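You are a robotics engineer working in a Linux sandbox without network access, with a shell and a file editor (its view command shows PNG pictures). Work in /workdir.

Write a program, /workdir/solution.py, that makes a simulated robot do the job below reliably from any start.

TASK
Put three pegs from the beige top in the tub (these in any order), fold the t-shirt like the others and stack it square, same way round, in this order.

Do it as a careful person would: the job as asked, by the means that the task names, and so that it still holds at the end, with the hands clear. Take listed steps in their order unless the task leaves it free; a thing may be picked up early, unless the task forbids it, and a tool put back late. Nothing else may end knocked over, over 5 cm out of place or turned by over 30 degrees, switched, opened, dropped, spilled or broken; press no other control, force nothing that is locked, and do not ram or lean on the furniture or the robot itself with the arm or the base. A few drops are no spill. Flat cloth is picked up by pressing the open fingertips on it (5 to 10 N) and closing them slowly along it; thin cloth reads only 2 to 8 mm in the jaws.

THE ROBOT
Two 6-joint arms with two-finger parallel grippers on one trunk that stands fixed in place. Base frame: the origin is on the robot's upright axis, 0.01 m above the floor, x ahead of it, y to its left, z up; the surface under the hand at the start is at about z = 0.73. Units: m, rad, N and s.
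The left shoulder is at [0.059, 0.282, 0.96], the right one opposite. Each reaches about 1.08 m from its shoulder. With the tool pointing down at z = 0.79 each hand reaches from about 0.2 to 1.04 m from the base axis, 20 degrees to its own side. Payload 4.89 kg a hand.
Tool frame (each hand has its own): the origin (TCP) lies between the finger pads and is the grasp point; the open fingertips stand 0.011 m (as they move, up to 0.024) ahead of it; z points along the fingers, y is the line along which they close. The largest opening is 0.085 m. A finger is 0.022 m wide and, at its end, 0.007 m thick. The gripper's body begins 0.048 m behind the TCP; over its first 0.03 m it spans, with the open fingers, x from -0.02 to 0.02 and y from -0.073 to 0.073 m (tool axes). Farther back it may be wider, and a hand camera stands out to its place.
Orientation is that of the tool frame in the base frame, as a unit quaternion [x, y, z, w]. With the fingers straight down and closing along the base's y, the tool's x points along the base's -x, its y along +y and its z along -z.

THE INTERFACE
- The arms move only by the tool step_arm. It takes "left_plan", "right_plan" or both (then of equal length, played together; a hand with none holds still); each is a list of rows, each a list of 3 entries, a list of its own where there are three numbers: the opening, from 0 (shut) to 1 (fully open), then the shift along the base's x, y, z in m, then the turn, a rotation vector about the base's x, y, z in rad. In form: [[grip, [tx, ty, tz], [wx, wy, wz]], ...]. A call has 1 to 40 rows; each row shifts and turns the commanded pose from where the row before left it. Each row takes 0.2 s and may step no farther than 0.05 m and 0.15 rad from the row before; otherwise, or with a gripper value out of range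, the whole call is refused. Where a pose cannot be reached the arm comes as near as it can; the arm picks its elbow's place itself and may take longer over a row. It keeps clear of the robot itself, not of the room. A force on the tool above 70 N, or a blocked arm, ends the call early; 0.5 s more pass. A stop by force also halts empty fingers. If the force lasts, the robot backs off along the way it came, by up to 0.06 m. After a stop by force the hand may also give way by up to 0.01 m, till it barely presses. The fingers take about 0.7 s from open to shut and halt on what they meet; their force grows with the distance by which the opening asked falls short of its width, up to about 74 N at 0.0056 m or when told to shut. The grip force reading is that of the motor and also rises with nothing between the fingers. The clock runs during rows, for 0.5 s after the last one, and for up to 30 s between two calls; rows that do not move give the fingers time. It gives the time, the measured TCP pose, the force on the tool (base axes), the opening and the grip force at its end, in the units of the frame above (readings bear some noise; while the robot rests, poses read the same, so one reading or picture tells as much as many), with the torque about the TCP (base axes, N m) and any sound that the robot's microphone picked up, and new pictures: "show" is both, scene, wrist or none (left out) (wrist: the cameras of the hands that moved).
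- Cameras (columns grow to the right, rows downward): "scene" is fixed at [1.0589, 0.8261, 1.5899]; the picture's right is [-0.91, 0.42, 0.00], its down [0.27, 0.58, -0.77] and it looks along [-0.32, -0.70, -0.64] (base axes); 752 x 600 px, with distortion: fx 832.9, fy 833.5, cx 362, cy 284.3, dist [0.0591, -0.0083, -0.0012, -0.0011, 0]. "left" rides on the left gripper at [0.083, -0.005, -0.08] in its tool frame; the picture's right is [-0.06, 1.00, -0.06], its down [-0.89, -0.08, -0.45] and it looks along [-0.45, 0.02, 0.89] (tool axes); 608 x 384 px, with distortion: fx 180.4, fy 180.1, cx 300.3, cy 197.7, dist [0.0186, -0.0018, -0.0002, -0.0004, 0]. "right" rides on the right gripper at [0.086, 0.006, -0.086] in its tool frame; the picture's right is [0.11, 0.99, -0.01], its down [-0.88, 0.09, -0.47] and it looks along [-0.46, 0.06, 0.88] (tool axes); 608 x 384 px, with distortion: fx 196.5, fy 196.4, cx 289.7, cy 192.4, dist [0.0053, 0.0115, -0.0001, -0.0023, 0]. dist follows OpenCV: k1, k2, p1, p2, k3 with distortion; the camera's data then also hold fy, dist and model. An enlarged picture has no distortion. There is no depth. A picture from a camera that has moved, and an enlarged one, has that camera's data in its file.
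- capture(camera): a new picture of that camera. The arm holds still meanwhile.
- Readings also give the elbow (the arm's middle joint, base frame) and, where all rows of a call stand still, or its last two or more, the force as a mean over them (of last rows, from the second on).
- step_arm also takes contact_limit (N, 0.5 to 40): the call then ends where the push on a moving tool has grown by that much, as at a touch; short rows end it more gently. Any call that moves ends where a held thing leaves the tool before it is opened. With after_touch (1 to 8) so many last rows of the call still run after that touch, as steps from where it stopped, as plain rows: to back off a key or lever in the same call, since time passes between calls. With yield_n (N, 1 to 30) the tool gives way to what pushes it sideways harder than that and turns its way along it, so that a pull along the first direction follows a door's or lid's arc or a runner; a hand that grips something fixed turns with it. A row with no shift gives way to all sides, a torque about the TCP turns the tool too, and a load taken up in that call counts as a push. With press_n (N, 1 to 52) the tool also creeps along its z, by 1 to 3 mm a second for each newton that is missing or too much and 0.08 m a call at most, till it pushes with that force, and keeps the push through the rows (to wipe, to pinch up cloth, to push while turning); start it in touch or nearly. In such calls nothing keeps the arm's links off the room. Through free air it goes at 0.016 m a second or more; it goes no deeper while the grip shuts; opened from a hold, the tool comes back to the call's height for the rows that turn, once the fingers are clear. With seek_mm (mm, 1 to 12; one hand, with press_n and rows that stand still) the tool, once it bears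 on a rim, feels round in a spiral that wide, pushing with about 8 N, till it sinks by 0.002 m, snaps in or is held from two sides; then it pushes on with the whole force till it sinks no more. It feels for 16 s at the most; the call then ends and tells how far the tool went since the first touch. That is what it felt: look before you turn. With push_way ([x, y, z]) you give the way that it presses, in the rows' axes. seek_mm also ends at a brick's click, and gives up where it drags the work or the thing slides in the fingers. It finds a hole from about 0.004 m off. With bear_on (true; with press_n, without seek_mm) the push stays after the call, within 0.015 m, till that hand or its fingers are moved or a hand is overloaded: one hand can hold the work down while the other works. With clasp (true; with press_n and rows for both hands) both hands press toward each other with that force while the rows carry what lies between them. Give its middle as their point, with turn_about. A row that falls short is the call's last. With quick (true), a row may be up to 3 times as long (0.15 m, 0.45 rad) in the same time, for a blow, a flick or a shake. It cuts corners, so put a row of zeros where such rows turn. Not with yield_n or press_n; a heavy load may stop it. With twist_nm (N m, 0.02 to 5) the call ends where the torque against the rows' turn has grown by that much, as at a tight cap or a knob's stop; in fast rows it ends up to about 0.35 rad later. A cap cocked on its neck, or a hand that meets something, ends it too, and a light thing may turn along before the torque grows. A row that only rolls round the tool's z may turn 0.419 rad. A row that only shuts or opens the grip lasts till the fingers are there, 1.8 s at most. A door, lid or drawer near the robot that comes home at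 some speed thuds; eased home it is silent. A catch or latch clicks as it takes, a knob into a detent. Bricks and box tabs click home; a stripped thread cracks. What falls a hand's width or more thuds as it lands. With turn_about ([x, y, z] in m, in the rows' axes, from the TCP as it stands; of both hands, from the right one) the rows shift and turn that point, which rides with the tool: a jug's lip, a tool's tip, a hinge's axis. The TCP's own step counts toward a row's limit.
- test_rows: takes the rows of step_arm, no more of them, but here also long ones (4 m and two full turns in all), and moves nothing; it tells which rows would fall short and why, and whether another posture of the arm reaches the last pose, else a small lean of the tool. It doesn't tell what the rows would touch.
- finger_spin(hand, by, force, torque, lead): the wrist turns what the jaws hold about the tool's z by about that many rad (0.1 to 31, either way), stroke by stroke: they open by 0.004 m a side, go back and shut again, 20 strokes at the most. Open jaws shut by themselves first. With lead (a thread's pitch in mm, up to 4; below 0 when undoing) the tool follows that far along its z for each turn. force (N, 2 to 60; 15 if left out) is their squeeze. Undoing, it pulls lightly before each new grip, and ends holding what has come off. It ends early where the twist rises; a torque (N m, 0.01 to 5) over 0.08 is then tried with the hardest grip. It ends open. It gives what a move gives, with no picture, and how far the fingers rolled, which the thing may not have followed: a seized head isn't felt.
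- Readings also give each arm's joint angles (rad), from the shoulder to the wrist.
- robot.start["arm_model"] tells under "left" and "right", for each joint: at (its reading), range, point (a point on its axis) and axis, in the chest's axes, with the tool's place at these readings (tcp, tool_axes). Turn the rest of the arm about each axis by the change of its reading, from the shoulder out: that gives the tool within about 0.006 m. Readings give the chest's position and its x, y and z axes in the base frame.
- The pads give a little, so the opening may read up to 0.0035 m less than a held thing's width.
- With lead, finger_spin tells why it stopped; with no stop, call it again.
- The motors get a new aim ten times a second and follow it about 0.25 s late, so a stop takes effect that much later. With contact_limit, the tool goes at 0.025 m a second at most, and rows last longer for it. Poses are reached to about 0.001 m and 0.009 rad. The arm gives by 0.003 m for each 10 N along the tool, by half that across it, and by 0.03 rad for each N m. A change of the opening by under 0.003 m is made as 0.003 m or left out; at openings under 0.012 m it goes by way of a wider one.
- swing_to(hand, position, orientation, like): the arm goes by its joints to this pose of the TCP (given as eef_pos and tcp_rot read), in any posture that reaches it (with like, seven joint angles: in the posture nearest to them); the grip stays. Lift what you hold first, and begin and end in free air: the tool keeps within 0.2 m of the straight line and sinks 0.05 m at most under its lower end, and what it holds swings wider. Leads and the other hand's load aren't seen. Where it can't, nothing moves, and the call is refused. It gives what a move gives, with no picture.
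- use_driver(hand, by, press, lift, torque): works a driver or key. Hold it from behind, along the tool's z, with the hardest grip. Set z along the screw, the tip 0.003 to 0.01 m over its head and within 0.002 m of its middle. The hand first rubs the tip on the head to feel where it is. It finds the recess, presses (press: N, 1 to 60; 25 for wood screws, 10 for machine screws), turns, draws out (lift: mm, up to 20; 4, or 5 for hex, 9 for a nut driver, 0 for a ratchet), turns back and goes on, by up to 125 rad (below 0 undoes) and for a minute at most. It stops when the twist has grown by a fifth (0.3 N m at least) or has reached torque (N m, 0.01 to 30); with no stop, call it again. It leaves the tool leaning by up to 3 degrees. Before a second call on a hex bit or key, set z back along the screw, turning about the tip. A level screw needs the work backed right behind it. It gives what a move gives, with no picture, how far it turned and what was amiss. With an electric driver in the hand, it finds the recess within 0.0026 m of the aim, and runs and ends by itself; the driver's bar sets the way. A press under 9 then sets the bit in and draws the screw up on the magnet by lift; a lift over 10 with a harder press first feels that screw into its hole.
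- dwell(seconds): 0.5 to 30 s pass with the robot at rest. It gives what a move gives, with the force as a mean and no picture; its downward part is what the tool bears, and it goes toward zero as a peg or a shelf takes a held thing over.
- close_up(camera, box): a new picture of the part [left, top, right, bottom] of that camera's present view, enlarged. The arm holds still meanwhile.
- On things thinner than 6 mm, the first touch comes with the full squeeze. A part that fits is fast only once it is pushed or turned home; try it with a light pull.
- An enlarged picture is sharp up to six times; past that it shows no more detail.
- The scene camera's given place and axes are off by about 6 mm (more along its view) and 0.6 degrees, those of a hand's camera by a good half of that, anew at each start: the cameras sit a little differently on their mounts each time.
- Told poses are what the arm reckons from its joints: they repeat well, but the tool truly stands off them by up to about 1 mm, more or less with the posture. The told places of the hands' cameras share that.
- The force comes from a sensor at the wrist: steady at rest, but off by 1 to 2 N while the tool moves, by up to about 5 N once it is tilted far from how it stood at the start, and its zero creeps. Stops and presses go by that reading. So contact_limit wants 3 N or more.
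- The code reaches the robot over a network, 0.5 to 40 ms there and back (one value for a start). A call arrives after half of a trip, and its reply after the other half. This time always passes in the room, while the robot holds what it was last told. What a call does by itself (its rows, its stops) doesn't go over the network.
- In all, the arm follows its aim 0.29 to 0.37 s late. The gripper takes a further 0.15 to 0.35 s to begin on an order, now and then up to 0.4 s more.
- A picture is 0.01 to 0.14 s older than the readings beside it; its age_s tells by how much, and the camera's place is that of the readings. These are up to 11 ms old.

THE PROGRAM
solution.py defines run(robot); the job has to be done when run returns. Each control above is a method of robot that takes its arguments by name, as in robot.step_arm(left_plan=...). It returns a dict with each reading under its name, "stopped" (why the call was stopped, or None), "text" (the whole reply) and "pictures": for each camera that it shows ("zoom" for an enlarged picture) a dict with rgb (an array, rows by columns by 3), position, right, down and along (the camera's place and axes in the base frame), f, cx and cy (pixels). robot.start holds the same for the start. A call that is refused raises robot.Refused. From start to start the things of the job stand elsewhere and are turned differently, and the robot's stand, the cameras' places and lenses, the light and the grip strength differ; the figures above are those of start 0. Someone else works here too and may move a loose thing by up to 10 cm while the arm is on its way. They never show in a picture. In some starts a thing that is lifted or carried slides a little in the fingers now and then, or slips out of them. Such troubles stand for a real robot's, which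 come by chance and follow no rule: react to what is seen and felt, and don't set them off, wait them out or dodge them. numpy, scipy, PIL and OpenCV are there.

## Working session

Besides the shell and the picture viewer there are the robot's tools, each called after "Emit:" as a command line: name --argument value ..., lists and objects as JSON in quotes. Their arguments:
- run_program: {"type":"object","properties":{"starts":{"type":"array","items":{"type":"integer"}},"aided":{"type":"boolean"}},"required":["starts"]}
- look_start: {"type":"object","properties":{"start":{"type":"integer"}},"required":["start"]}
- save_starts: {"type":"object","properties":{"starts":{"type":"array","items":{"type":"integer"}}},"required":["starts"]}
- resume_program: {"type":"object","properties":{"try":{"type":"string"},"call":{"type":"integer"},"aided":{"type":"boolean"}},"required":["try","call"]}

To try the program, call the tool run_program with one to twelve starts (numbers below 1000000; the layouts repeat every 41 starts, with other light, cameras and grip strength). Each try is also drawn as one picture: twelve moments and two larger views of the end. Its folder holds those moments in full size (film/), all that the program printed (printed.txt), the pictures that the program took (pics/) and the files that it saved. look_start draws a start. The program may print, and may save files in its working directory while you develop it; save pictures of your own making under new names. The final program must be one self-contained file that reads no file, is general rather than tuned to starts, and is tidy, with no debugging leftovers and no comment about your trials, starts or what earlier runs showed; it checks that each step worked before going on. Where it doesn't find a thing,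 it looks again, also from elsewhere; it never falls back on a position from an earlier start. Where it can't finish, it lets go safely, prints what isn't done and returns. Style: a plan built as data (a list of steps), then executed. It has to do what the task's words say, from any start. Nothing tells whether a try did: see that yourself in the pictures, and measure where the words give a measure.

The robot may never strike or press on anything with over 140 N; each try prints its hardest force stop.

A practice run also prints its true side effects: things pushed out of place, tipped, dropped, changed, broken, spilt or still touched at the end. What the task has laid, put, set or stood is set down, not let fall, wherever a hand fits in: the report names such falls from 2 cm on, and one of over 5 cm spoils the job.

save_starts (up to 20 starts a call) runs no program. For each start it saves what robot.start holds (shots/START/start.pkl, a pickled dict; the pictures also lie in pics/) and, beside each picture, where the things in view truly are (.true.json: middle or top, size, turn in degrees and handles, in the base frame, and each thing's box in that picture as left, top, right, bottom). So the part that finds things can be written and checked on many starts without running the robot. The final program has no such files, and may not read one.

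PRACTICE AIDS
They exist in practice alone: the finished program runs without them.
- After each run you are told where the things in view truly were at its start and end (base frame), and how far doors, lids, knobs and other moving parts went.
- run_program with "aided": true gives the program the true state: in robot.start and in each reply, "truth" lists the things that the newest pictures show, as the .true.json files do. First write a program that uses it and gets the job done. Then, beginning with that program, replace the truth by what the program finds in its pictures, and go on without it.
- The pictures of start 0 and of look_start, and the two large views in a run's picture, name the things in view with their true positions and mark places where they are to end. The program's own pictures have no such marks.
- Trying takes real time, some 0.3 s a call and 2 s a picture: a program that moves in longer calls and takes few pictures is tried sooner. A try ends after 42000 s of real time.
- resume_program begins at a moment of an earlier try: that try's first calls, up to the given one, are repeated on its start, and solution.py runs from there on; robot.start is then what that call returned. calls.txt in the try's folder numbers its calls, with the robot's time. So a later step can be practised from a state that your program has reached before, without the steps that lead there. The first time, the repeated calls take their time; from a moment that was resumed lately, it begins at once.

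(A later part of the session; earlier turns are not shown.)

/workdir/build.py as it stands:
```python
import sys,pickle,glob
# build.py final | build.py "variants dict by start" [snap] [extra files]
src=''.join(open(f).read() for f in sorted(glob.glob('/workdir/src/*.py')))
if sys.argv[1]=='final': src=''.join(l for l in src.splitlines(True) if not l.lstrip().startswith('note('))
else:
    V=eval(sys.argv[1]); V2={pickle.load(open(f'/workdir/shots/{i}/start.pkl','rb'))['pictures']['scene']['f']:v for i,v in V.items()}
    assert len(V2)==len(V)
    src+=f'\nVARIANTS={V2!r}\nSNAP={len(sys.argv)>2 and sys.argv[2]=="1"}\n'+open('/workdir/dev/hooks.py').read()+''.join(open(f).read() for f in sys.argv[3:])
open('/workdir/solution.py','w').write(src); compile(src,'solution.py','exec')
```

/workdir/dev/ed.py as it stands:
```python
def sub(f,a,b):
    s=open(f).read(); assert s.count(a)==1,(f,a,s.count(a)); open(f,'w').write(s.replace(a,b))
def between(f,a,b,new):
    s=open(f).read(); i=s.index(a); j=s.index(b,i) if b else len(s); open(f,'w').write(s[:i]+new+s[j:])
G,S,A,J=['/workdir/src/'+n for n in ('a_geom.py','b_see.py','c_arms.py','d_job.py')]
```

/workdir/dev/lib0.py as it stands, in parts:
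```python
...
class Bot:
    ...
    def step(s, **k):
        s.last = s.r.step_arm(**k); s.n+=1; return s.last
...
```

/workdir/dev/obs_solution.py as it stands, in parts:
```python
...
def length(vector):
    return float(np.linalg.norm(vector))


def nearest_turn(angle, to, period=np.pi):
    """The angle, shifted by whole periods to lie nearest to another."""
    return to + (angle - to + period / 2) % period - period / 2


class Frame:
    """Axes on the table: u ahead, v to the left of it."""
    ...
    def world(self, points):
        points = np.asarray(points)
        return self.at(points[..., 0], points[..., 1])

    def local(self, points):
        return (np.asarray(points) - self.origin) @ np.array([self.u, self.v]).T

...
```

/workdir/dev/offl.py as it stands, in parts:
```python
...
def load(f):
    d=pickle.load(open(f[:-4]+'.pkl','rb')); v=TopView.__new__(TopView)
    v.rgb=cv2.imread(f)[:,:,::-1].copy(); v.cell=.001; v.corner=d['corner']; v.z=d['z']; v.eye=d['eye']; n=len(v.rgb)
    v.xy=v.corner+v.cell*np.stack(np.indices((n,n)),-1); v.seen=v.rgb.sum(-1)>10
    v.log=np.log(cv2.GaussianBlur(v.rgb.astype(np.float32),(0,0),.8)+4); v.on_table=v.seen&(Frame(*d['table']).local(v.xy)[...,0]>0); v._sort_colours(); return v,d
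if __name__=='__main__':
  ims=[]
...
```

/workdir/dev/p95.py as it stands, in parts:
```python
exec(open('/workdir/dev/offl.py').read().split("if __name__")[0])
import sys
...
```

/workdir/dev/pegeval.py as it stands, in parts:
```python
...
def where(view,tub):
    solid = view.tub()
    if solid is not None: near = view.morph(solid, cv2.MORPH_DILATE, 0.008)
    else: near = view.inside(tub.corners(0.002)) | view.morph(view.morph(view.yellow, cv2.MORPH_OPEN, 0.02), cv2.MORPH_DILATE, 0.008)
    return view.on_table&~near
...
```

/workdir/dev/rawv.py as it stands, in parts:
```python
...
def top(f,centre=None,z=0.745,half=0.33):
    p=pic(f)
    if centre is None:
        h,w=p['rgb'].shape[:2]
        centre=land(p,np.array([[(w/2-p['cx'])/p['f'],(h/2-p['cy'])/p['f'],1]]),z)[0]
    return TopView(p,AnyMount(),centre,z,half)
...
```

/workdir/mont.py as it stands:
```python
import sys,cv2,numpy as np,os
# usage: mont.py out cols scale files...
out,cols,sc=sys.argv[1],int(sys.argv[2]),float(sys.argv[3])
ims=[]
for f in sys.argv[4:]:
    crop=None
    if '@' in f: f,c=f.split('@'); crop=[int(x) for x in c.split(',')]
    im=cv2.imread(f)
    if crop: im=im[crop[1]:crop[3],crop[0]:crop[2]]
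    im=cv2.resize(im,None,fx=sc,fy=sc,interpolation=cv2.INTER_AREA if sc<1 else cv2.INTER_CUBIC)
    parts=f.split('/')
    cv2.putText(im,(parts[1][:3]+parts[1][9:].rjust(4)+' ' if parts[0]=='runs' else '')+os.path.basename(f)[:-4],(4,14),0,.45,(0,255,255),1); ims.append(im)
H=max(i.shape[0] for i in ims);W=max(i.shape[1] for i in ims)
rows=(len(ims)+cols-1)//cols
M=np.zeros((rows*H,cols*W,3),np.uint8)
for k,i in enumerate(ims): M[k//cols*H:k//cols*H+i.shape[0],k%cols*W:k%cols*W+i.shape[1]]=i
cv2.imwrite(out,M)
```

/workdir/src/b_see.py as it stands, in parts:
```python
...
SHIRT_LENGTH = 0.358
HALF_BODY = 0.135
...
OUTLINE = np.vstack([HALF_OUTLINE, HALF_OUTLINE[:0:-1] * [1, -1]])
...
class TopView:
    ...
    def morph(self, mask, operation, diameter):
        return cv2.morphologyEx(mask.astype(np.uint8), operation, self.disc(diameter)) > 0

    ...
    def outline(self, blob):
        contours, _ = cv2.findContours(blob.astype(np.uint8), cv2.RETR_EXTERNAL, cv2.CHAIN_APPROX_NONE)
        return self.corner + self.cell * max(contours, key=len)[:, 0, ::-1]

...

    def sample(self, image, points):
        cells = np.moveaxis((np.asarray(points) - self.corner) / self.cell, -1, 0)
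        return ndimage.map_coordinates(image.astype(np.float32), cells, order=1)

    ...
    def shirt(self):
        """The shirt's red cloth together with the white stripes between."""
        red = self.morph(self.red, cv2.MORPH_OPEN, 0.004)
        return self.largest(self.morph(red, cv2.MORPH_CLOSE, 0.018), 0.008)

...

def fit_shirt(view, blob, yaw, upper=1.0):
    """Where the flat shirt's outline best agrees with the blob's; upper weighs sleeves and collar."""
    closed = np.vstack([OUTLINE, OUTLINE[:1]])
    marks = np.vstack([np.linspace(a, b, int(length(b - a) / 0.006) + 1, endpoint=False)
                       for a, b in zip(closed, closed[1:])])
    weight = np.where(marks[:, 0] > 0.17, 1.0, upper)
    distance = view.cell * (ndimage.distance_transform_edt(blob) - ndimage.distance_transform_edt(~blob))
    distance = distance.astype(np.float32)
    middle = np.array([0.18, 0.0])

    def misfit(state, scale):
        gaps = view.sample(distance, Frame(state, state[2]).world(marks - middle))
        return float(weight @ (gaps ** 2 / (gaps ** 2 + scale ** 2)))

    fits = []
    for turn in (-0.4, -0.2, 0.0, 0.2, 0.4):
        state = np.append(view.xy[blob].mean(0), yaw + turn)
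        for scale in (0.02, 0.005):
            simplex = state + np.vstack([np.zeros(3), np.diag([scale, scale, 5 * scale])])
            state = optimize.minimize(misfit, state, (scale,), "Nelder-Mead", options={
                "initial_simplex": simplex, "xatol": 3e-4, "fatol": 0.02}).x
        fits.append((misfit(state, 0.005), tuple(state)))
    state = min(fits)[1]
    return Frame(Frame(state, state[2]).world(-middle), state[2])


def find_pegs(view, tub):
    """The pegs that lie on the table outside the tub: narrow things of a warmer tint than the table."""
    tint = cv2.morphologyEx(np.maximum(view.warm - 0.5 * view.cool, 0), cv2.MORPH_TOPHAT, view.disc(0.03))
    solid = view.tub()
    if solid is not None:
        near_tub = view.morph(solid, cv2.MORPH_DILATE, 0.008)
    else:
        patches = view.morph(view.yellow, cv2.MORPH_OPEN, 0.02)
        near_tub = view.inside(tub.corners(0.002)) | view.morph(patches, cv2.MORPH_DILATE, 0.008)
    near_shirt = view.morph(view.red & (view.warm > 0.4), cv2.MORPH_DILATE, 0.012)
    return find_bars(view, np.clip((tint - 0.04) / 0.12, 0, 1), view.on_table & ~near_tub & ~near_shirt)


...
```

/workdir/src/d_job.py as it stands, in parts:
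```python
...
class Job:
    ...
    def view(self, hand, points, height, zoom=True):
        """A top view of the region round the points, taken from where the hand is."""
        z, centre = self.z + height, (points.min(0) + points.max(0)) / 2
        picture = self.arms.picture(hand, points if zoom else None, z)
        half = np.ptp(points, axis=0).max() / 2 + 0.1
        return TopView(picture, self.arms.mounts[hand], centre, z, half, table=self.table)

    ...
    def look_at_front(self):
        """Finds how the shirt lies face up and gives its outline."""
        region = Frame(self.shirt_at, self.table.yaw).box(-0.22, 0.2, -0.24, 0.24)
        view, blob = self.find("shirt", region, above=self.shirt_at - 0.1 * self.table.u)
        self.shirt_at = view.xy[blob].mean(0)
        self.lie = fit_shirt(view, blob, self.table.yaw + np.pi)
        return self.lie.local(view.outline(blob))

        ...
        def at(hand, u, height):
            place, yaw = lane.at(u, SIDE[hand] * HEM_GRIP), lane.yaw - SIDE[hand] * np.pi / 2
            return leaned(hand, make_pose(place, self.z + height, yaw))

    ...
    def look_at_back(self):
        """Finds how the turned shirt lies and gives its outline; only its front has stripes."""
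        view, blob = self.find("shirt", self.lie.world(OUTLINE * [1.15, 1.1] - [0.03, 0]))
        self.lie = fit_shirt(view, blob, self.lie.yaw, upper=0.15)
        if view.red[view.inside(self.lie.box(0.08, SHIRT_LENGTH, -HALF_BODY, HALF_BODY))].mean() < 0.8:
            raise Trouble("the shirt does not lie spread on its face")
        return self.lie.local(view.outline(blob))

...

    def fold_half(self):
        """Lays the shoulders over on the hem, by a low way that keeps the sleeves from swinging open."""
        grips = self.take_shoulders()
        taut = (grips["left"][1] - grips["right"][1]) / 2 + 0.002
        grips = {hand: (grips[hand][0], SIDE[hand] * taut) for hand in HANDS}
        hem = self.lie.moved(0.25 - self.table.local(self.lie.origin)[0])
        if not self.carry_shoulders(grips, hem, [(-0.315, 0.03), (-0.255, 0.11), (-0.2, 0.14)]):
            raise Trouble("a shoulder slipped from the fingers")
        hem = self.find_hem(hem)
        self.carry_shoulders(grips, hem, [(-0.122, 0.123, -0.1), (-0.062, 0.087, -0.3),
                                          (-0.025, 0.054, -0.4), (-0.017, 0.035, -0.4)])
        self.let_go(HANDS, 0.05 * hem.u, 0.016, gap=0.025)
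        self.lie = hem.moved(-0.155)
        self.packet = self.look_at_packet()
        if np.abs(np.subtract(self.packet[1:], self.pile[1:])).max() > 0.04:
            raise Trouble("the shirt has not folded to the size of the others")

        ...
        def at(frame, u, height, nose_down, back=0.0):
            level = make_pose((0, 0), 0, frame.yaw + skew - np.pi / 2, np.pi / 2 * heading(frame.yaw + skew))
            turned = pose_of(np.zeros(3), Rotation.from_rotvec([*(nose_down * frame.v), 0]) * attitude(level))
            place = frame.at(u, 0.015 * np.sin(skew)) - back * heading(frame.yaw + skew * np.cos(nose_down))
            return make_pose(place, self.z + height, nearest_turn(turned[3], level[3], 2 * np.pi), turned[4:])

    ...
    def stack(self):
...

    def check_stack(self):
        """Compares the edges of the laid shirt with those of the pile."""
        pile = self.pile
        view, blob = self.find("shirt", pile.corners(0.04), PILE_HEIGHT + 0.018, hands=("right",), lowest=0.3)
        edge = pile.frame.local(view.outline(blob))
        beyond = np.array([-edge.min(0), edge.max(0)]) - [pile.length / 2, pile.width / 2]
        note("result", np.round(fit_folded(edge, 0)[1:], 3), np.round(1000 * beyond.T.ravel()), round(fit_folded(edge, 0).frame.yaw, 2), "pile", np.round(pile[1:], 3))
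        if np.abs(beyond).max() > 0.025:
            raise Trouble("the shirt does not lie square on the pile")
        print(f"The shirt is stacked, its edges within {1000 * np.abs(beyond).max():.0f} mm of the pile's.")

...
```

View /workdir/pics/m0.png

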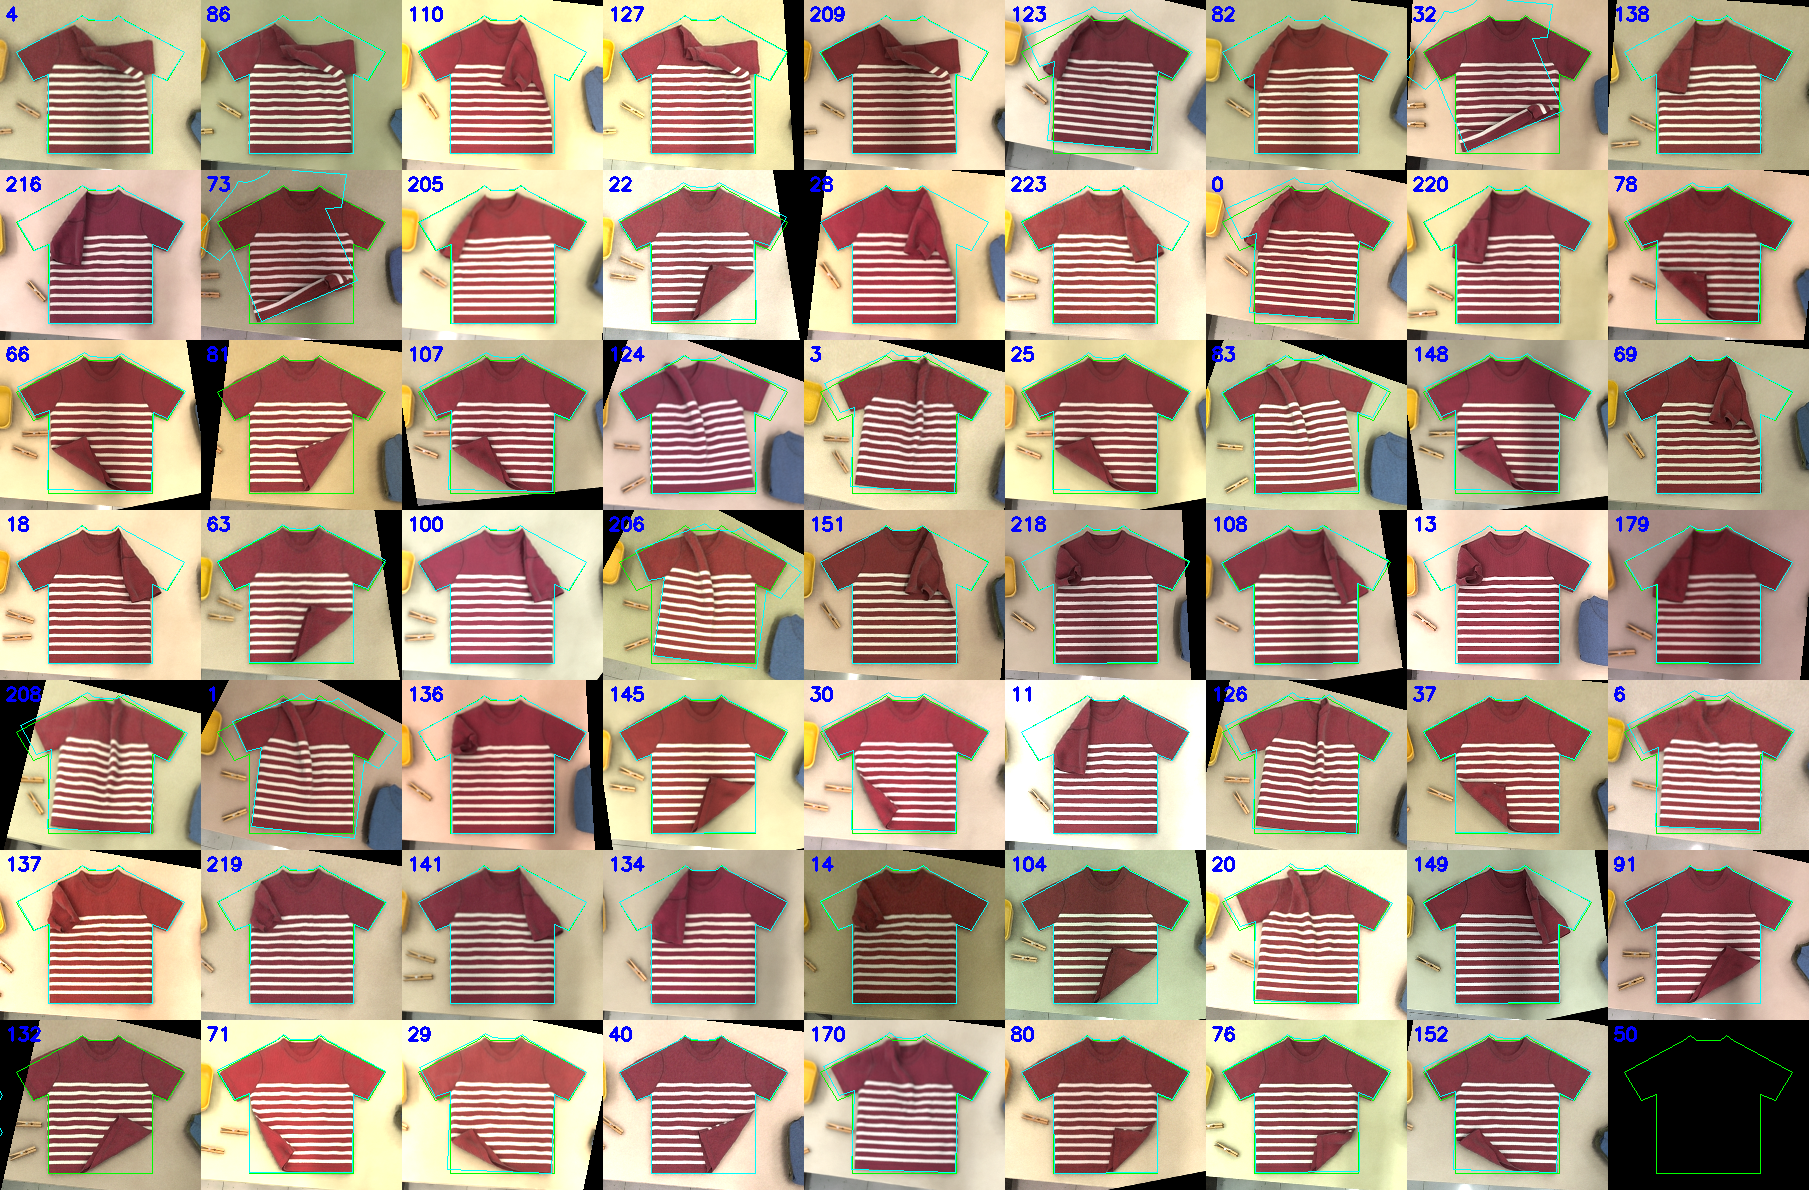

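```bash
cd /workdir && ls runs/116_start32/pics/*zoom.png | tr '\n' ' ' | sed 's#runs/116_start32/pics/##g'; rm -f pics/m0.png && python3 mont.py pics/m0.png 5 0.6 $(ls runs/116_start32/pics/*zoom.png | tail -n +14)
```

```text
005_zoom.png 043_zoom.png 045_zoom.png 047_zoom.png 050_zoom.png 054_zoom.png 068_zoom.png 070_zoom.png 073_zoom.png 087_zoom.png 089_zoom.png 092_zoom.png 105_zoom.png 109_zoom.png 111_zoom.png 113_zoom.png 128_zoom.png 134_zoom.png 136_zoom.png 141_zoom.png 146_zoom.png 151_zoom.png 153_zoom.png 162_zoom.png 171_zoom.png 180_zoom.png 189_zoom.png 191_zoom.png 207_zoom.png 209_zoom.png 215_zoom.png 235_zoom.png 
```

View /workdir/pics/m0.png

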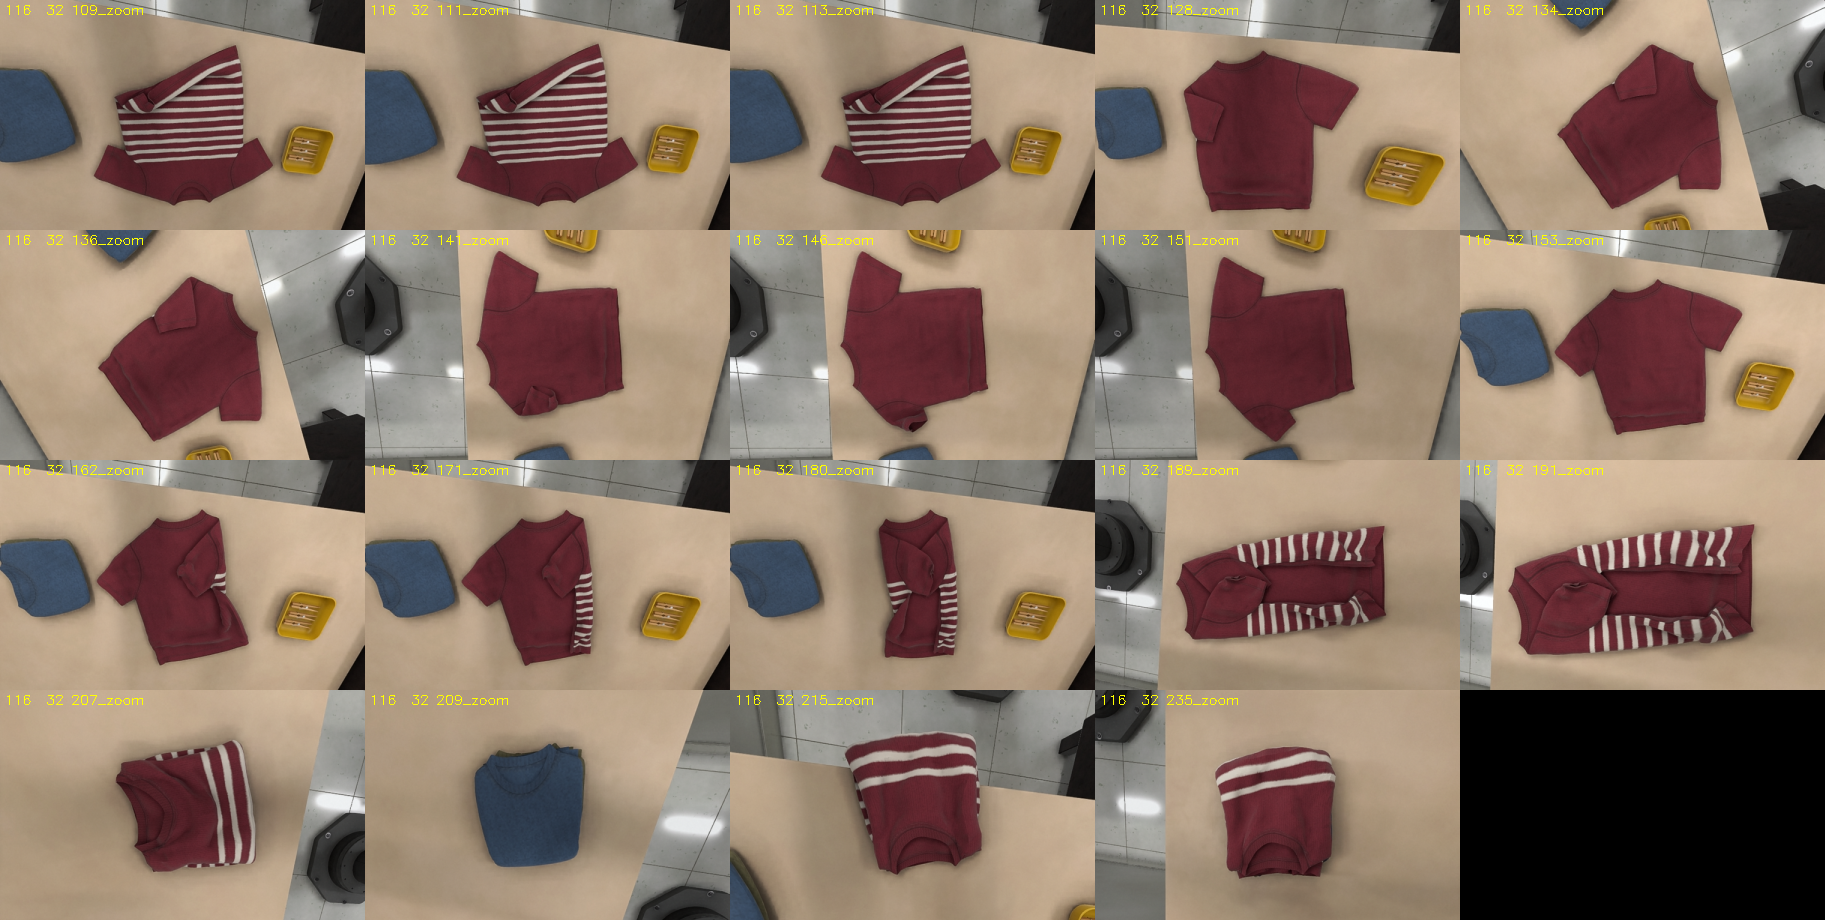

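```bash
cd /workdir && python3 - <<'EOF'
exec(open('dev/ed.py').read())
between(S, 'def fit_shirt(', 'def find_pegs(', '''def fit_shirt(view, blob, yaw, upper):
    """Where the flat shirt's outline best agrees with the blob's; upper weighs sleeves and collar."""
    closed = np.vstack([OUTLINE, OUTLINE[:1]])
    marks = np.vstack([np.linspace(a, b, int(length(b - a) / 0.006) + 1, endpoint=False)
                       for a, b in zip(closed, closed[1:])])
    weight = np.where(marks[:, 0] > 0.17, 1.0, upper)
    distance = view.cell * (ndimage.distance_transform_edt(blob) - ndimage.distance_transform_edt(~blob))
    distance = distance.astype(np.float32)
    middle = np.array([0.18, 0.0])

    def misfit(state, scale):
        gaps = view.sample(distance, Frame(state, state[2]).world(marks - middle), beyond=1.0)
        return float(weight @ (gaps ** 2 / (gaps ** 2 + scale ** 2)))

    fits = []
    for turn in (-0.4, -0.2, 0.0, 0.2, 0.4):
        state = np.append(view.xy[blob].mean(0), yaw + turn)
        for scale in (0.02, 0.005):
            simplex = state + np.vstack([np.zeros(3), np.diag([scale, scale, 5 * scale])])
            state = optimize.minimize(misfit, state, (scale,), "Nelder-Mead", options={
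                "initial_simplex": simplex, "xatol": 3e-4, "fatol": 0.02}).x
        fits.append((misfit(state, 0.005), tuple(state)))
    state = min(fits)[1]
    return Frame(Frame(state, state[2]).world(-middle), state[2])


''')
sub(S, '''    def sample(self, image, points):
        cells = np.moveaxis((np.asarray(points) - self.corner) / self.cell, -1, 0)
        return ndimage.map_coordinates(image.astype(np.float32), cells, order=1)''',
'''    def sample(self, image, points, beyond=0.0):
        cells = np.moveaxis((np.asarray(points) - self.corner) / self.cell, -1, 0)
        return ndimage.map_coordinates(image.astype(np.float32), cells, order=1, cval=beyond)''')
EOF
cat > dev/front3.py <<'EOF'
exec(open('/workdir/dev/rawv.py').read())
seen={}
for d in sorted(glob.glob('/workdir/runs/*_start*')):
    f=sorted(glob.glob(d+'/pics/00[3-6]_zoom.png'))
    if f and len(glob.glob(d+'/pics/*.png'))>30 and int(d.split('/')[-1][:3])>8: seen[int(d.split('start')[1].split('_')[0])]=f[0]
R={}
for k in sorted(seen):
    if k%41 not in (0,1,3,4,6,9,20,22,25,29,30,32,33,37,40): continue
    v=top(seen[k],z=0.746); c=v.xy[v.shirt()].mean(0)
    out=[]
    for z in (0.738,0.752):
        v=top(seen[k],c,z=z); b=v.shirt()
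        for w in (0.15,0.3,0.5,1.0):
            a=fit_shirt(v,b,np.pi,w); e=a.local(v.outline(b))
            depth=max(np.linalg.norm(e-[SHIRT_LENGTH,s*HALF_BODY],axis=1).min() for s in (1,-1))
            out.append(f'{np.degrees(a.yaw-np.pi):4.0f}/{1000*depth:3.0f}')
        out.append('|')
    R[(k%41,k)]=' '.join(out)
for k in sorted(R): print(k,R[k])
EOF
python3 dev/front3.py
```

```text
(0, 0)    8/  5    8/  6    8/  6    8/  7 |    8/ 12    8/ 12    8/ 12   13/ 35 |
(0, 82)    7/  6    7/  6    7/  7    7/  7 |    7/ 13    7/ 13    7/ 13    7/ 13 |
(0, 123)    8/  9    8/  9    8/ 10    8/ 10 |    8/ 15    8/ 15    8/ 15   13/ 36 |
(0, 205)    8/  3    8/  3    8/  4    8/  4 |    8/ 11    8/ 11    8/ 11    8/ 11 |
(1, 1)   21/ 11   20/ 14   23/  6   28/ 21 |   21/ 16   27/ 20   27/ 20   19/ 23 |
(1, 83)   21/ 12   28/ 19   28/ 19   28/ 21 |   21/ 16   20/ 18   20/ 18   29/ 32 |
(1, 124)   20/ 14   20/ 16   19/ 17   28/ 21 |   21/ 17   26/ 20   20/ 18   28/ 30 |
(1, 206)   21/ 13   21/ 13   20/ 15   28/ 21 |   21/ 16   27/ 20   20/ 18   29/ 30 |
(3, 3)   11/ 12   13/ 16   13/ 17   14/ 18 |   11/ 17   12/ 18    8/ 18   15/ 32 |
(3, 126)    9/  9    8/ 12   11/  7   14/ 17 |   12/ 15   12/ 17   13/ 18   15/ 29 |
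(3, 208)   11/ 10   11/ 11   13/ 16   14/ 17 |   12/ 17   12/ 18   13/ 18   15/ 29 |
(4, 4)   -4/  5   -4/  5   -4/  5   -4/  5 |   -3/ 12   -4/ 10   -4/ 11   -3/ 12 |
(4, 86)   -4/  3   -4/  4   -4/  4   -4/  4 |   -4/  9   -4/  9   -3/  9   -3/ 10 |
(4, 127)   -4/  3   -4/  3   -4/  4   -4/  5 |   -3/ 10   -3/ 10   -4/  9   -4/ 10 |
(4, 209)   -4/  3   -4/  3   -4/  4   -4/  4 |   -4/  7   -4/  7   -4/  7   -4/  8 |
(6, 6)    6/  9    6/  9    6/  9    7/ 14 |    5/ 16    5/ 16    5/ 16    8/ 29 |
(6, 47)    5/  3    5/  4    5/  5    4/  8 |    6/ 11    6/ 11    6/ 12    8/ 22 |
(6, 129)    5/  2    5/  2    5/  2    5/  2 |    6/  6    6/  6    6/  7    4/ 11 |
(6, 170)    6/  6    6/  6    6/  7    7/  9 |    5/ 14    6/ 14    6/ 14    8/ 23 |
(6, 211)    6/  2    6/  3    6/  3    6/  3 |    6/  9    6/  9    6/ 10    7/ 10 |
(9, 9)   13/ 89   14/ 87   14/ 83   14/ 82 |   13/ 90   13/ 90   13/ 90   13/ 91 |
(9, 50)   13/ 91   13/ 90   13/ 89   13/ 88 |   13/ 92   13/ 92   13/ 93   13/ 93 |
(9, 91)   13/ 89   13/ 88   13/ 88   13/ 88 |   13/ 90   13/ 91   12/ 92   12/ 93 |
(9, 132)   13/ 89   13/ 88   13/ 87   13/ 87 |   13/ 90   13/ 91   13/ 91   13/ 92 |
(9, 214)   14/ 88   14/ 87   13/ 85   14/ 83 |   13/ 89   13/ 90   13/ 90   13/ 91 |
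(20, 20)   -2/  5   -2/  6   -1/  7   -0/  9 |   -2/ 12   -1/ 12   -1/ 12    1/ 22 |
(20, 61)   -2/  4   -2/  4   -2/  4   -1/  6 |   -2/  9   -1/ 10   -1/ 11    0/ 17 |
(20, 102)   -3/  3   -2/  4   -2/  4   -2/  4 |   -2/  9   -1/ 10   -1/ 11   -0/ 14 |
(20, 143)   -2/  5   -2/  5   -2/  5   -2/  5 |   -2/  9   -2/ 10   -1/ 11   -0/ 15 |
(22, 22)   -8/ 96   -8/ 96   -9/ 97   -9/ 98 |   -7/ 95   -7/ 95   -7/ 96   -9/108 |
(22, 63)   -8/ 95   -8/ 96   -8/ 96   -8/ 96 |   -8/ 96   -8/ 96   -9/103   -9/104 |
(22, 104)   -8/ 95   -8/ 95   -8/ 95   -8/ 94 |   -8/ 96   -8/ 97   -8/ 99   -8/100 |
(22, 145)   -8/ 95   -8/ 95   -8/ 95   -8/ 95 |   -7/ 95   -7/ 96   -8/ 97   -9/102 |
(25, 25)  -10/ 89   -9/ 90   -9/ 91   -9/ 91 |  -10/ 90  -10/ 90   -9/100   -9/100 |
(25, 66)  -10/ 91  -10/ 92  -10/ 92   -9/ 93 |  -11/ 91  -11/ 91   -9/103   -9/103 |
(25, 107)  -10/ 89  -10/ 90   -9/ 91   -9/ 91 |  -11/ 90  -11/ 90   -9/101   -9/101 |
(25, 148)  -10/ 87  -10/ 88  -10/ 89  -10/ 89 |  -11/ 87  -11/ 88   -9/ 99   -9/ 98 |
(29, 29)   10/ 64   11/ 67   11/ 69   11/ 69 |   10/ 67   10/ 67   11/ 77   12/ 77 |
(29, 70)   10/ 65   10/ 66   10/ 66   11/ 66 |   10/ 67   10/ 68   11/ 70   11/ 71 |
(29, 111)   10/ 64   10/ 64   10/ 64   10/ 65 |    9/ 63   10/ 67   11/ 68   11/ 70 |
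(29, 152)   10/ 65   10/ 67   11/ 68   11/ 69 |   10/ 67   10/ 68   11/ 77   11/ 77 |
(30, 30)   -1/ 75   -1/ 75   -1/ 74   -1/ 75 |   -1/ 79   -1/ 79   -1/ 79    0/ 83 |
(30, 71)   -1/ 74   -1/ 74   -0/ 74   -0/ 74 |   -1/ 78   -1/ 78   -1/ 78    0/ 80 |
(32, 32)    3/ 87    3/ 87    3/ 88    3/ 88 |   26/ 11    3/ 97    3/ 93    3/ 93 |
(32, 73)    3/ 85    3/ 86    3/ 88    3/ 88 |   26/ 12    3/ 96    2/ 96    3/ 93 |
(33, 33)    8/  3    8/  3    8/  4    8/  4 |    8/ 11    8/ 11    7/ 11    9/ 18 |
(33, 74)    8/  2    8/  2    8/  2    8/  3 |    8/  9    7/  9    7/ 10    8/ 15 |
(37, 37)    6/ 96    6/ 96    6/ 97    6/ 97 |    5/ 99    5/ 99    6/103    6/104 |
(37, 78)    6/ 96    6/ 96    6/ 96    6/ 97 |    5/ 97    5/ 97    7/107    7/106 |
(40, 40)    7/ 92    7/ 91    7/ 91    7/ 91 |    7/ 94    7/ 94    7/ 95    7/ 95 |
(40, 81)    7/ 94    7/ 94    7/ 94    7/ 94 |    8/ 97    8/ 97    8/ 97    6/103 |
```

```bash
cd /workdir && python3 - <<'EOF'
exec(open('dev/ed.py').read())
between(S, 'def fit_shirt(', 'def find_pegs(', '''def across_stripes(view, blob, yaw):
    """The way, nearest to yaw, that runs square to most of the shirt's stripes."""
    by_x, by_y = np.gradient(view.light)
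    slopes = (by_x + 1j * by_y)[view.morph(blob, cv2.MORPH_ERODE, 0.02)]
    for leeway in (np.pi, 0.5, 0.3):
        near = slopes[np.abs(nearest_turn(np.angle(slopes), yaw) - yaw) < leeway]
        yaw = nearest_turn(np.angle((near ** 2).sum()) / 2, yaw)
    return yaw


def fit_shirt(view, blob, yaw, leeway):
    """Where the flat shirt's outline best agrees with the blob's; the sleeves count for little."""
    closed = np.vstack([OUTLINE, OUTLINE[:1]])
    marks = np.vstack([np.linspace(a, b, int(length(b - a) / 0.006) + 1, endpoint=False)
                       for a, b in zip(closed, closed[1:])])
    weight = np.where(marks[:, 0] > 0.17, 1.0, 0.15)
    distance = view.cell * (ndimage.distance_transform_edt(blob) - ndimage.distance_transform_edt(~blob))
    distance = distance.astype(np.float32)
    middle = np.array([0.18, 0.0])

    def misfit(state, scale):
        gaps = view.sample(distance, Frame(state, state[2]).world(marks - middle), beyond=1.0)
        overturn = max(abs(state[2] - yaw) - leeway, 0)
        return float(weight @ (gaps ** 2 / (gaps ** 2 + scale ** 2) + 10 * overturn))

    fits = []
    for turn in np.linspace(-leeway, leeway, 5):
        state = np.append(view.xy[blob].mean(0), yaw + turn)
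        for scale in (0.02, 0.005):
            simplex = state + np.vstack([np.zeros(3), np.diag([scale, scale, 5 * scale])])
            state = optimize.minimize(misfit, state, (scale,), "Nelder-Mead", options={
                "initial_simplex": simplex, "xatol": 3e-4, "fatol": 0.02}).x
        fits.append((misfit(state, 0.005), tuple(state)))
    state = min(fits)[1]
    return Frame(Frame(state, state[2]).world(-middle), state[2])


''')
sub(J, 'self.lie = fit_shirt(view, blob, self.lie.yaw, upper=0.15)', 'self.lie = fit_shirt(view, blob, self.lie.yaw, 0.4)')
sub(J, 'self.lie = fit_shirt(view, blob, self.table.yaw + np.pi)', 'self.lie = fit_shirt(view, blob, across_stripes(view, blob, self.table.yaw + np.pi), 0.1)')
EOF
cat > dev/front3.py <<'EOF'
exec(open('/workdir/dev/rawv.py').read())
seen={}
for d in sorted(glob.glob('/workdir/runs/*_start*')):
    f=sorted(glob.glob(d+'/pics/00[3-6]_zoom.png'))
    if f and len(glob.glob(d+'/pics/*.png'))>30 and int(d.split('/')[-1][:3])>8: seen[int(d.split('start')[1].split('_')[0])]=f[0]
R={};n=0
for k in sorted(seen):
    v=top(seen[k],z=0.746); c=v.xy[v.shirt()].mean(0)
    out=[];odd=False
    for z in (0.738,0.752):
        v=top(seen[k],c,z=z); b=v.shirt(); y=across_stripes(v,b,np.pi); out.append(f'{np.degrees(y-np.pi):4.1f}'); A=[]
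        for yy,l in ((np.pi,0.6),(y,0.1)):
            a=fit_shirt(v,b,yy,l); e=a.local(v.outline(b)); A.append(a)
            depth=max(np.linalg.norm(e-[SHIRT_LENGTH,s*HALF_BODY],axis=1).min() for s in (1,-1))
            out.append(f'{np.degrees(a.yaw-np.pi):4.1f}/{1000*depth:3.0f}')
        odd|=abs(A[0].yaw-y)>0.03 or np.abs(A[0].world(OUTLINE)-A[1].world(OUTLINE)).max()>0.004
        out.append('|')
    n+=1
    if odd: R[(k%41,k)]=' '.join(out)
print(n)
for k in sorted(R): print(k,R[k])
EOF
python3 dev/front3.py
```

```text
136
(1, 1) 24.2 21.1/ 11 21.1/ 11 | 24.2 20.5/ 16 20.5/ 16 |
(1, 83) 24.9 21.0/ 12 21.0/ 12 | 25.0 21.1/ 16 21.0/ 16 |
(1, 124) 24.9 20.4/ 14 20.4/ 14 | 24.9 20.7/ 17 20.7/ 17 |
(1, 206) 24.5 20.6/ 13 20.7/ 13 | 24.5 20.9/ 16 20.9/ 16 |
(3, 126) 10.8  8.8/  9  8.8/  9 | 10.8 11.9/ 15 11.9/ 15 |
(3, 208)  9.6 11.3/ 10 11.3/ 10 |  9.6 11.9/ 17 11.9/ 17 |
(32, 32)  4.3  3.2/ 87  3.3/ 87 |  4.3 26.2/ 11  9.3/ 35 |
(32, 73)  4.5  3.0/ 85  3.0/ 85 |  4.5 25.8/ 12  7.1/ 63 |
```

```bash
cd /workdir && sed -i 's/self.table.yaw + np.pi), 0.1)/self.table.yaw + np.pi), 0.035)/' src/d_job.py && sed -i 's/(y,0.1)/(y,0.035)/' dev/front3.py && python3 dev/front3.py; cat dev/hooks.py; cat dev/rep.sh; python3 build.py "{}"; awk 'length>110' src/*.py | grep -v 'note('
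```

```text
136
(1, 1) 24.2 21.1/ 11 22.2/  8 | 24.2 20.5/ 16 22.2/ 14 |
(1, 83) 24.9 21.0/ 12 22.9/  6 | 25.0 21.1/ 16 22.9/ 15 |
(1, 124) 24.9 20.4/ 14 22.8/  7 | 24.9 20.7/ 17 22.9/ 15 |
(1, 206) 24.5 20.6/ 13 22.5/  7 | 24.5 20.9/ 16 22.5/ 14 |
(3, 126) 10.8  8.8/  9  8.8/  9 | 10.8 11.9/ 15 11.9/ 15 |
(3, 208)  9.6 11.3/ 10 11.3/ 10 |  9.6 11.9/ 17 11.6/ 16 |
(7, 89) -9.8 -9.4/  2 -9.4/  2 | -9.8 -9.4/  7 -9.6/  7 |
(32, 32)  4.3  3.2/ 87  3.5/ 86 |  4.3 26.2/ 11  6.3/ 69 |
(32, 73)  4.5  3.0/ 85  3.0/ 85 |  4.5 25.8/ 12  6.4/ 68 |


# ---- development hooks
import time as _time, pickle as _pickle, sys as _sys, traceback as _tb
_run = run
class _Spy:
    def __init__(s, robot):
        s.r = robot; s.start = robot.start; s.Refused = robot.Refused; s.n = 0; s.t0 = _time.time(); s.log = open('log.txt', 'w', buffering=1); s.truth = None; s.k = 0
    def note(s, *a):
        import re; print(re.sub(r'(\d\.\d{4})\d+', r'\1', ' '.join(map(str, a)).replace('np.float64', '')), file=s.log)
    def where(s):
        return '/'.join(f.name for f in _tb.extract_stack() if hasattr(Job, f.name) and f.name not in ('travel', '__init__'))
    def __getattr__(s, name):
        def call(**k):
            w = s.where()
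            cloth = name == 'step_arm' and not w.startswith(('survey', 'stow')) and 'look' not in w and w and (any(0 < k[p][-1][0] < .2 or k[p][-1][0] == 0 for p in k if p.endswith('_plan')))
            L = getattr(s.r, name)(**k); s.n += 1
            if L.get('truth'): s.truth = L['truth']
            if name == 'step_arm':
                s.note(f"[{s.n}] {w} t={L['clock']:.1f} w={_time.time()-s.t0:.0f}", *[f"| {h[0]} {L[h+'_eef_pos']} F{L[h+'_contact_force']} g{L[h+'_finger_gap']} {L[h+'_grip_force']}" for h in HANDS if h+'_plan' in k], (L['stopped'] or '')[:150])
                if SNAP and not w.startswith(('survey', 'stow')) and 'look' not in w and any(k[p][-1][0] == 0 and L[p[:-5]+'_finger_gap'] > .0005 for p in k if p.endswith('_plan')):
                    p = s.r.capture(camera='scene')['pictures']['scene']; s.n += 1
                    cv2.imwrite(f's{s.n:03d}_{w.split("/")[0]}.jpg', p['rgb'][:, :, ::-1])
            return L
        return call
_view = Job.view
def _view2(self, hand, points, height, zoom=True):
    v = _view(self, hand, points, height, zoom); s = self.arms.robot
    im = v.rgb[:, :, ::-1].copy(); im[~v.seen] //= 2
    name = f'v{s.n:03d}_{s.where().split("/")[0]}'
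    cv2.imwrite(name + '.jpg', im, [1, 93])
    _pickle.dump(dict(corner=v.corner, z=v.z, eye=v.eye, hand=hand, truth=s.truth, err={h: self.arms.mounts[h].error for h in HANDS}, z0=self.z,
        **{k: (f.origin, f.yaw) for k, f in (('table', self.table), ('back', self.lie), ('pile', self.pile and self.pile.frame), ('tub', self.tub and self.tub.frame)) if f}), open(name + '.pkl', 'wb'))
    s.note('   view', name, hand, np.round(v.eye, 3))
    return v
Job.view = _view2
def run(robot):
    spy = _Spy(robot)
    K.update(VARIANTS.get(robot.start['pictures'].get('scene',{}).get('f'), {})) if 'K' in globals() else 0
    globals()['note'] = spy.note
    jobs = []; init = Job.__init__
    def init2(self, r): init(self, r); jobs.append(self)
    Job.__init__ = init2
    try: _run(spy)
    finally:
        j = jobs[0]
        spy.note('z', j.z, 'table', j.table and (j.table.origin, j.table.yaw), 'pile', j.pile and (j.pile.frame.origin, j.pile.frame.yaw, j.pile[1:]), 'err', {h: np.round(j.arms.mounts[h].error*1000, 1) for h in HANDS})

_pl=Arms._play
def _pl2(self,rows,**o):
    want={h:self.tool(h)[0]+np.sum([r[1] for r in rows[h]],0) for h in rows}
    r=_pl(self,rows,**o)
    for h in rows:
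        e=self.tool(h)[0]-want[h]
        if not r and 'press_n' not in o and length(e)>.006: note('SHORT',h,np.round(e,3),self.reading[h+'_joint angles'],self.reading[h+'_elbow'],round(pose_stretch(h,self.pose(h)),3),self.reading['text'][:400].replace('\n',' ').split('clock')[0])
    return r
Arms._play=_pl2
rm -f pics/m0.png; PER=4 python3 dev/endsheet.py $1 ${2:-0.8}; ./lg.sh $1 "^(result|dragged 0.0[1-9])|stopped.*(blocked|limit)" | cut -c1-130 | sed 's/pile.*//' | tr '\n' ' ' | sed 's/==/\n/g'
```

Emit:
run_program --starts '[114,155,196,42]'

```text
start 114: the program ran to its end; ended at 401 s after 206 calls; force stops 0; side effects: none; picture: runs/120_start114/film.png
truly, at the start (base frame, m): peg middle [0.774, 0.022, 0.747], turned -84.0 degrees; shirt tub top [0.872, 0.072, 0.746], turned -97.0 degrees; peg middle [0.762, 0.131, 0.747], turned -63.0 degrees; peg middle [0.727, 0.018, 0.747], turned -89.0 degrees; striped t-shirt middle [0.855, -0.224, 0.746], its own corners (two of the hem, then the upper outer ends) [[0.662, -0.121, 0.749], [0.754, -0.303, 0.766], [0.943, -0.428, 0.743], [0.925, -0.011, 0.745]], the middle of its top edge [1.008, -0.217, 0.743], 93% lying open; folded blue t-shirt middle [0.806, -0.535, 0.771]; folded green t-shirt middle [0.802, -0.542, 0.751]; tub middle [0.872, 0.072, 0.758], turned -97.0 degrees
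truly, at the end (base frame, m): peg middle [0.897, 0.071, 0.751], turned -97.0 degrees; shirt tub top [0.872, 0.072, 0.746], turned -97.0 degrees; peg middle [0.875, 0.072, 0.751], turned -97.0 degrees; peg middle [0.852, 0.075, 0.751], turned -97.0 degrees; striped t-shirt middle [0.806, -0.526, 0.799], its own corners (two of the hem, then the upper outer ends) [[0.839, -0.592, 0.803], [0.792, -0.606, 0.795], [0.828, -0.548, 0.789], [0.769, -0.533, 0.802]], the middle of its top edge [0.825, -0.606, 0.806], 26% lying open
The shirt is stacked, its edges within 7 mm of the pile's.

start 155: the program ran to its end; ended at 425 s after 219 calls; force stops 0; side effects: none; picture: runs/120_start155/film.png
truly, at the start (base frame, m): peg middle [0.774, 0.022, 0.747], turned -84.0 degrees; shirt tub top [0.872, 0.072, 0.746], turned -97.0 degrees; peg middle [0.762, 0.131, 0.747], turned -63.0 degrees; peg middle [0.727, 0.019, 0.747], turned -89.0 degrees; striped t-shirt middle [0.855, -0.224, 0.746], its own corners (two of the hem, then the upper outer ends) [[0.662, -0.12, 0.749], [0.755, -0.303, 0.766], [0.943, -0.428, 0.743], [0.925, -0.011, 0.745]], the middle of its top edge [1.008, -0.216, 0.743], 93% lying open; folded blue t-shirt middle [0.806, -0.535, 0.771]; folded green t-shirt middle [0.802, -0.542, 0.751]
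truly, at the end (base frame, m): peg middle [0.894, 0.07, 0.751], turned -97.0 degrees; shirt tub top [0.872, 0.072, 0.746], turned -97.0 degrees; peg middle [0.875, 0.073, 0.751], turned -97.0 degrees; peg middle [0.85, 0.073, 0.751], turned -97.0 degrees; striped t-shirt middle [0.809, -0.535, 0.799], its own corners (two of the hem, then the upper outer ends) [[0.844, -0.606, 0.8], [0.79, -0.621, 0.79], [0.824, -0.551, 0.792], [0.761, -0.541, 0.802]], the middle of its top edge [0.826, -0.615, 0.8], 24% lying open
The shirt is stacked, its edges within 10 mm of the pile's.

start 196: the program ran to its end; ended at 462 s after 216 calls; force stops 0; side effects: none; picture: runs/120_start196/film.png
truly, at the start (base frame, m): peg middle [0.774, 0.022, 0.747], turned -84.0 degrees; shirt tub top [0.872, 0.072, 0.746], turned -97.0 degrees; peg middle [0.762, 0.131, 0.747], turned -63.0 degrees; peg middle [0.727, 0.019, 0.747], turned -89.0 degrees; striped t-shirt middle [0.855, -0.224, 0.746], its own corners (two of the hem, then the upper outer ends) [[0.662, -0.12, 0.749], [0.755, -0.303, 0.766], [0.943, -0.428, 0.743], [0.925, -0.011, 0.745]], the middle of its top edge [1.008, -0.216, 0.743], 93% lying open; folded blue t-shirt middle [0.806, -0.535, 0.771]; folded green t-shirt middle [0.802, -0.542, 0.751]
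truly, at the end (base frame, m): peg middle [0.895, 0.066, 0.751], turned -97.0 degrees; shirt tub top [0.872, 0.072, 0.746], turned -97.0 degrees; peg middle [0.875, 0.071, 0.751], turned -97.0 degrees; peg middle [0.851, 0.073, 0.751], turned -97.0 degrees; striped t-shirt middle [0.809, -0.527, 0.795], its own corners (two of the hem, then the upper outer ends) [[0.844, -0.587, 0.798], [0.806, -0.598, 0.794], [0.844, -0.54, 0.789], [0.766, -0.544, 0.794]], the middle of its top edge [0.826, -0.612, 0.791], 25% lying open
The shirt is stacked, its edges within 9 mm of the pile's.

start 42: the program ran to its end; ended at 424 s after 203 calls; force stops 0; side effects: none; picture: runs/120_start42/film.png
truly, at the start (base frame, m): peg middle [0.682, 0.183, 0.748], turned -42.0 degrees; shirt tub top [0.828, 0.361, 0.747], turned -75.0 degrees; peg middle [0.771, 0.233, 0.748], turned -76.0 degrees; peg middle [0.699, 0.381, 0.748], turned -93.0 degrees; striped t-shirt middle [0.891, 0.082, 0.747], its own corners (two of the hem, then the upper outer ends) [[0.677, 0.133, 0.745], [0.783, -0.115, 0.747], [1.058, -0.053, 0.745], [0.909, 0.291, 0.745]], the middle of its top edge [1.016, 0.164, 0.745], 97% lying open; folded blue t-shirt middle [0.857, -0.198, 0.772]; folded green t-shirt middle [0.864, -0.202, 0.753]; tub middle [0.828, 0.361, 0.758], turned -75.0 degrees
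truly, at the end (base frame, m): peg middle [0.852, 0.367, 0.752], turned -75.0 degrees; shirt tub top [0.832, 0.362, 0.747], turned -75.0 degrees; peg middle [0.834, 0.359, 0.752], turned -75.0 degrees; peg middle [0.811, 0.354, 0.752], turned -75.0 degrees; striped t-shirt middle [0.853, -0.196, 0.796], its own corners (two of the hem, then the upper outer ends) [[0.927, -0.166, 0.798], [0.95, -0.197, 0.8], [0.884, -0.239, 0.794], [0.865, -0.175, 0.794]], the middle of its top edge [0.927, -0.178, 0.804], 25% lying open
The shirt is stacked, its edges within 6 mm of the pile's.
```

```bash
cd /workdir && grep -h "^corner" runs/120_start{114,155,196}/log.txt; cat > dev/phase.py <<'EOF'
# phase.py RUNGLOB step[:which] ... : top views per start
exec(open('/workdir/dev/offl.py').read().replace("__main__","x"))
rows=[]
for d in sorted(glob.glob('/workdir/runs/'+sys.argv[1])):
    T=[]
    for spec in sys.argv[2:]:
        name,_,which=spec.partition(':')
        fs=sorted(glob.glob(f'{d}/v*_{name}.jpg'))
        if which and fs: fs=[fs[int(which)]]
        for f in fs:
            v,x=load(f); b=v.shirt()
            if b is None: continue
            fr=Frame(v.xy[b].mean(0),x['table'][1]+np.pi); h=.25 if name not in('check_stack','fold_half','stack') else .14; c=2*h/230
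            U,V=np.meshgrid(-h+c*np.arange(230),-h+c*np.arange(230),indexing='ij'); P=fr.at(U,V)
            sm=cv2.GaussianBlur(v.rgb,(0,0),c*400)
            im=np.clip(1.35*np.stack([v.sample(sm[...,k],P) for k in (2,1,0)],-1),0,255).astype(np.uint8).copy()
            cv2.putText(im,d.split('start')[1]+' '+f.split('/')[-1][1:13],(3,13),0,.42,(255,0,0),1); T.append(im)
    rows.append(T)
n=max(map(len,rows))
cv2.imwrite('/workdir/pics/m0.png',np.vstack([np.hstack(T+[T[0]*0]*(n-len(T))) for T in rows]))
EOF
rm -f pics/m0.png; python3 dev/phase.py '120_*' open_hem settle:0 fold_sides:-1 fold_half:-1 check_stack:-1
```

```text
corner 0.0697
corner 0.0395
corner 0.0177
corner 0.0686
corner 0.0337
corner 0.0233
corner 0.0722
corner 0.0337
corner 0.0072
```

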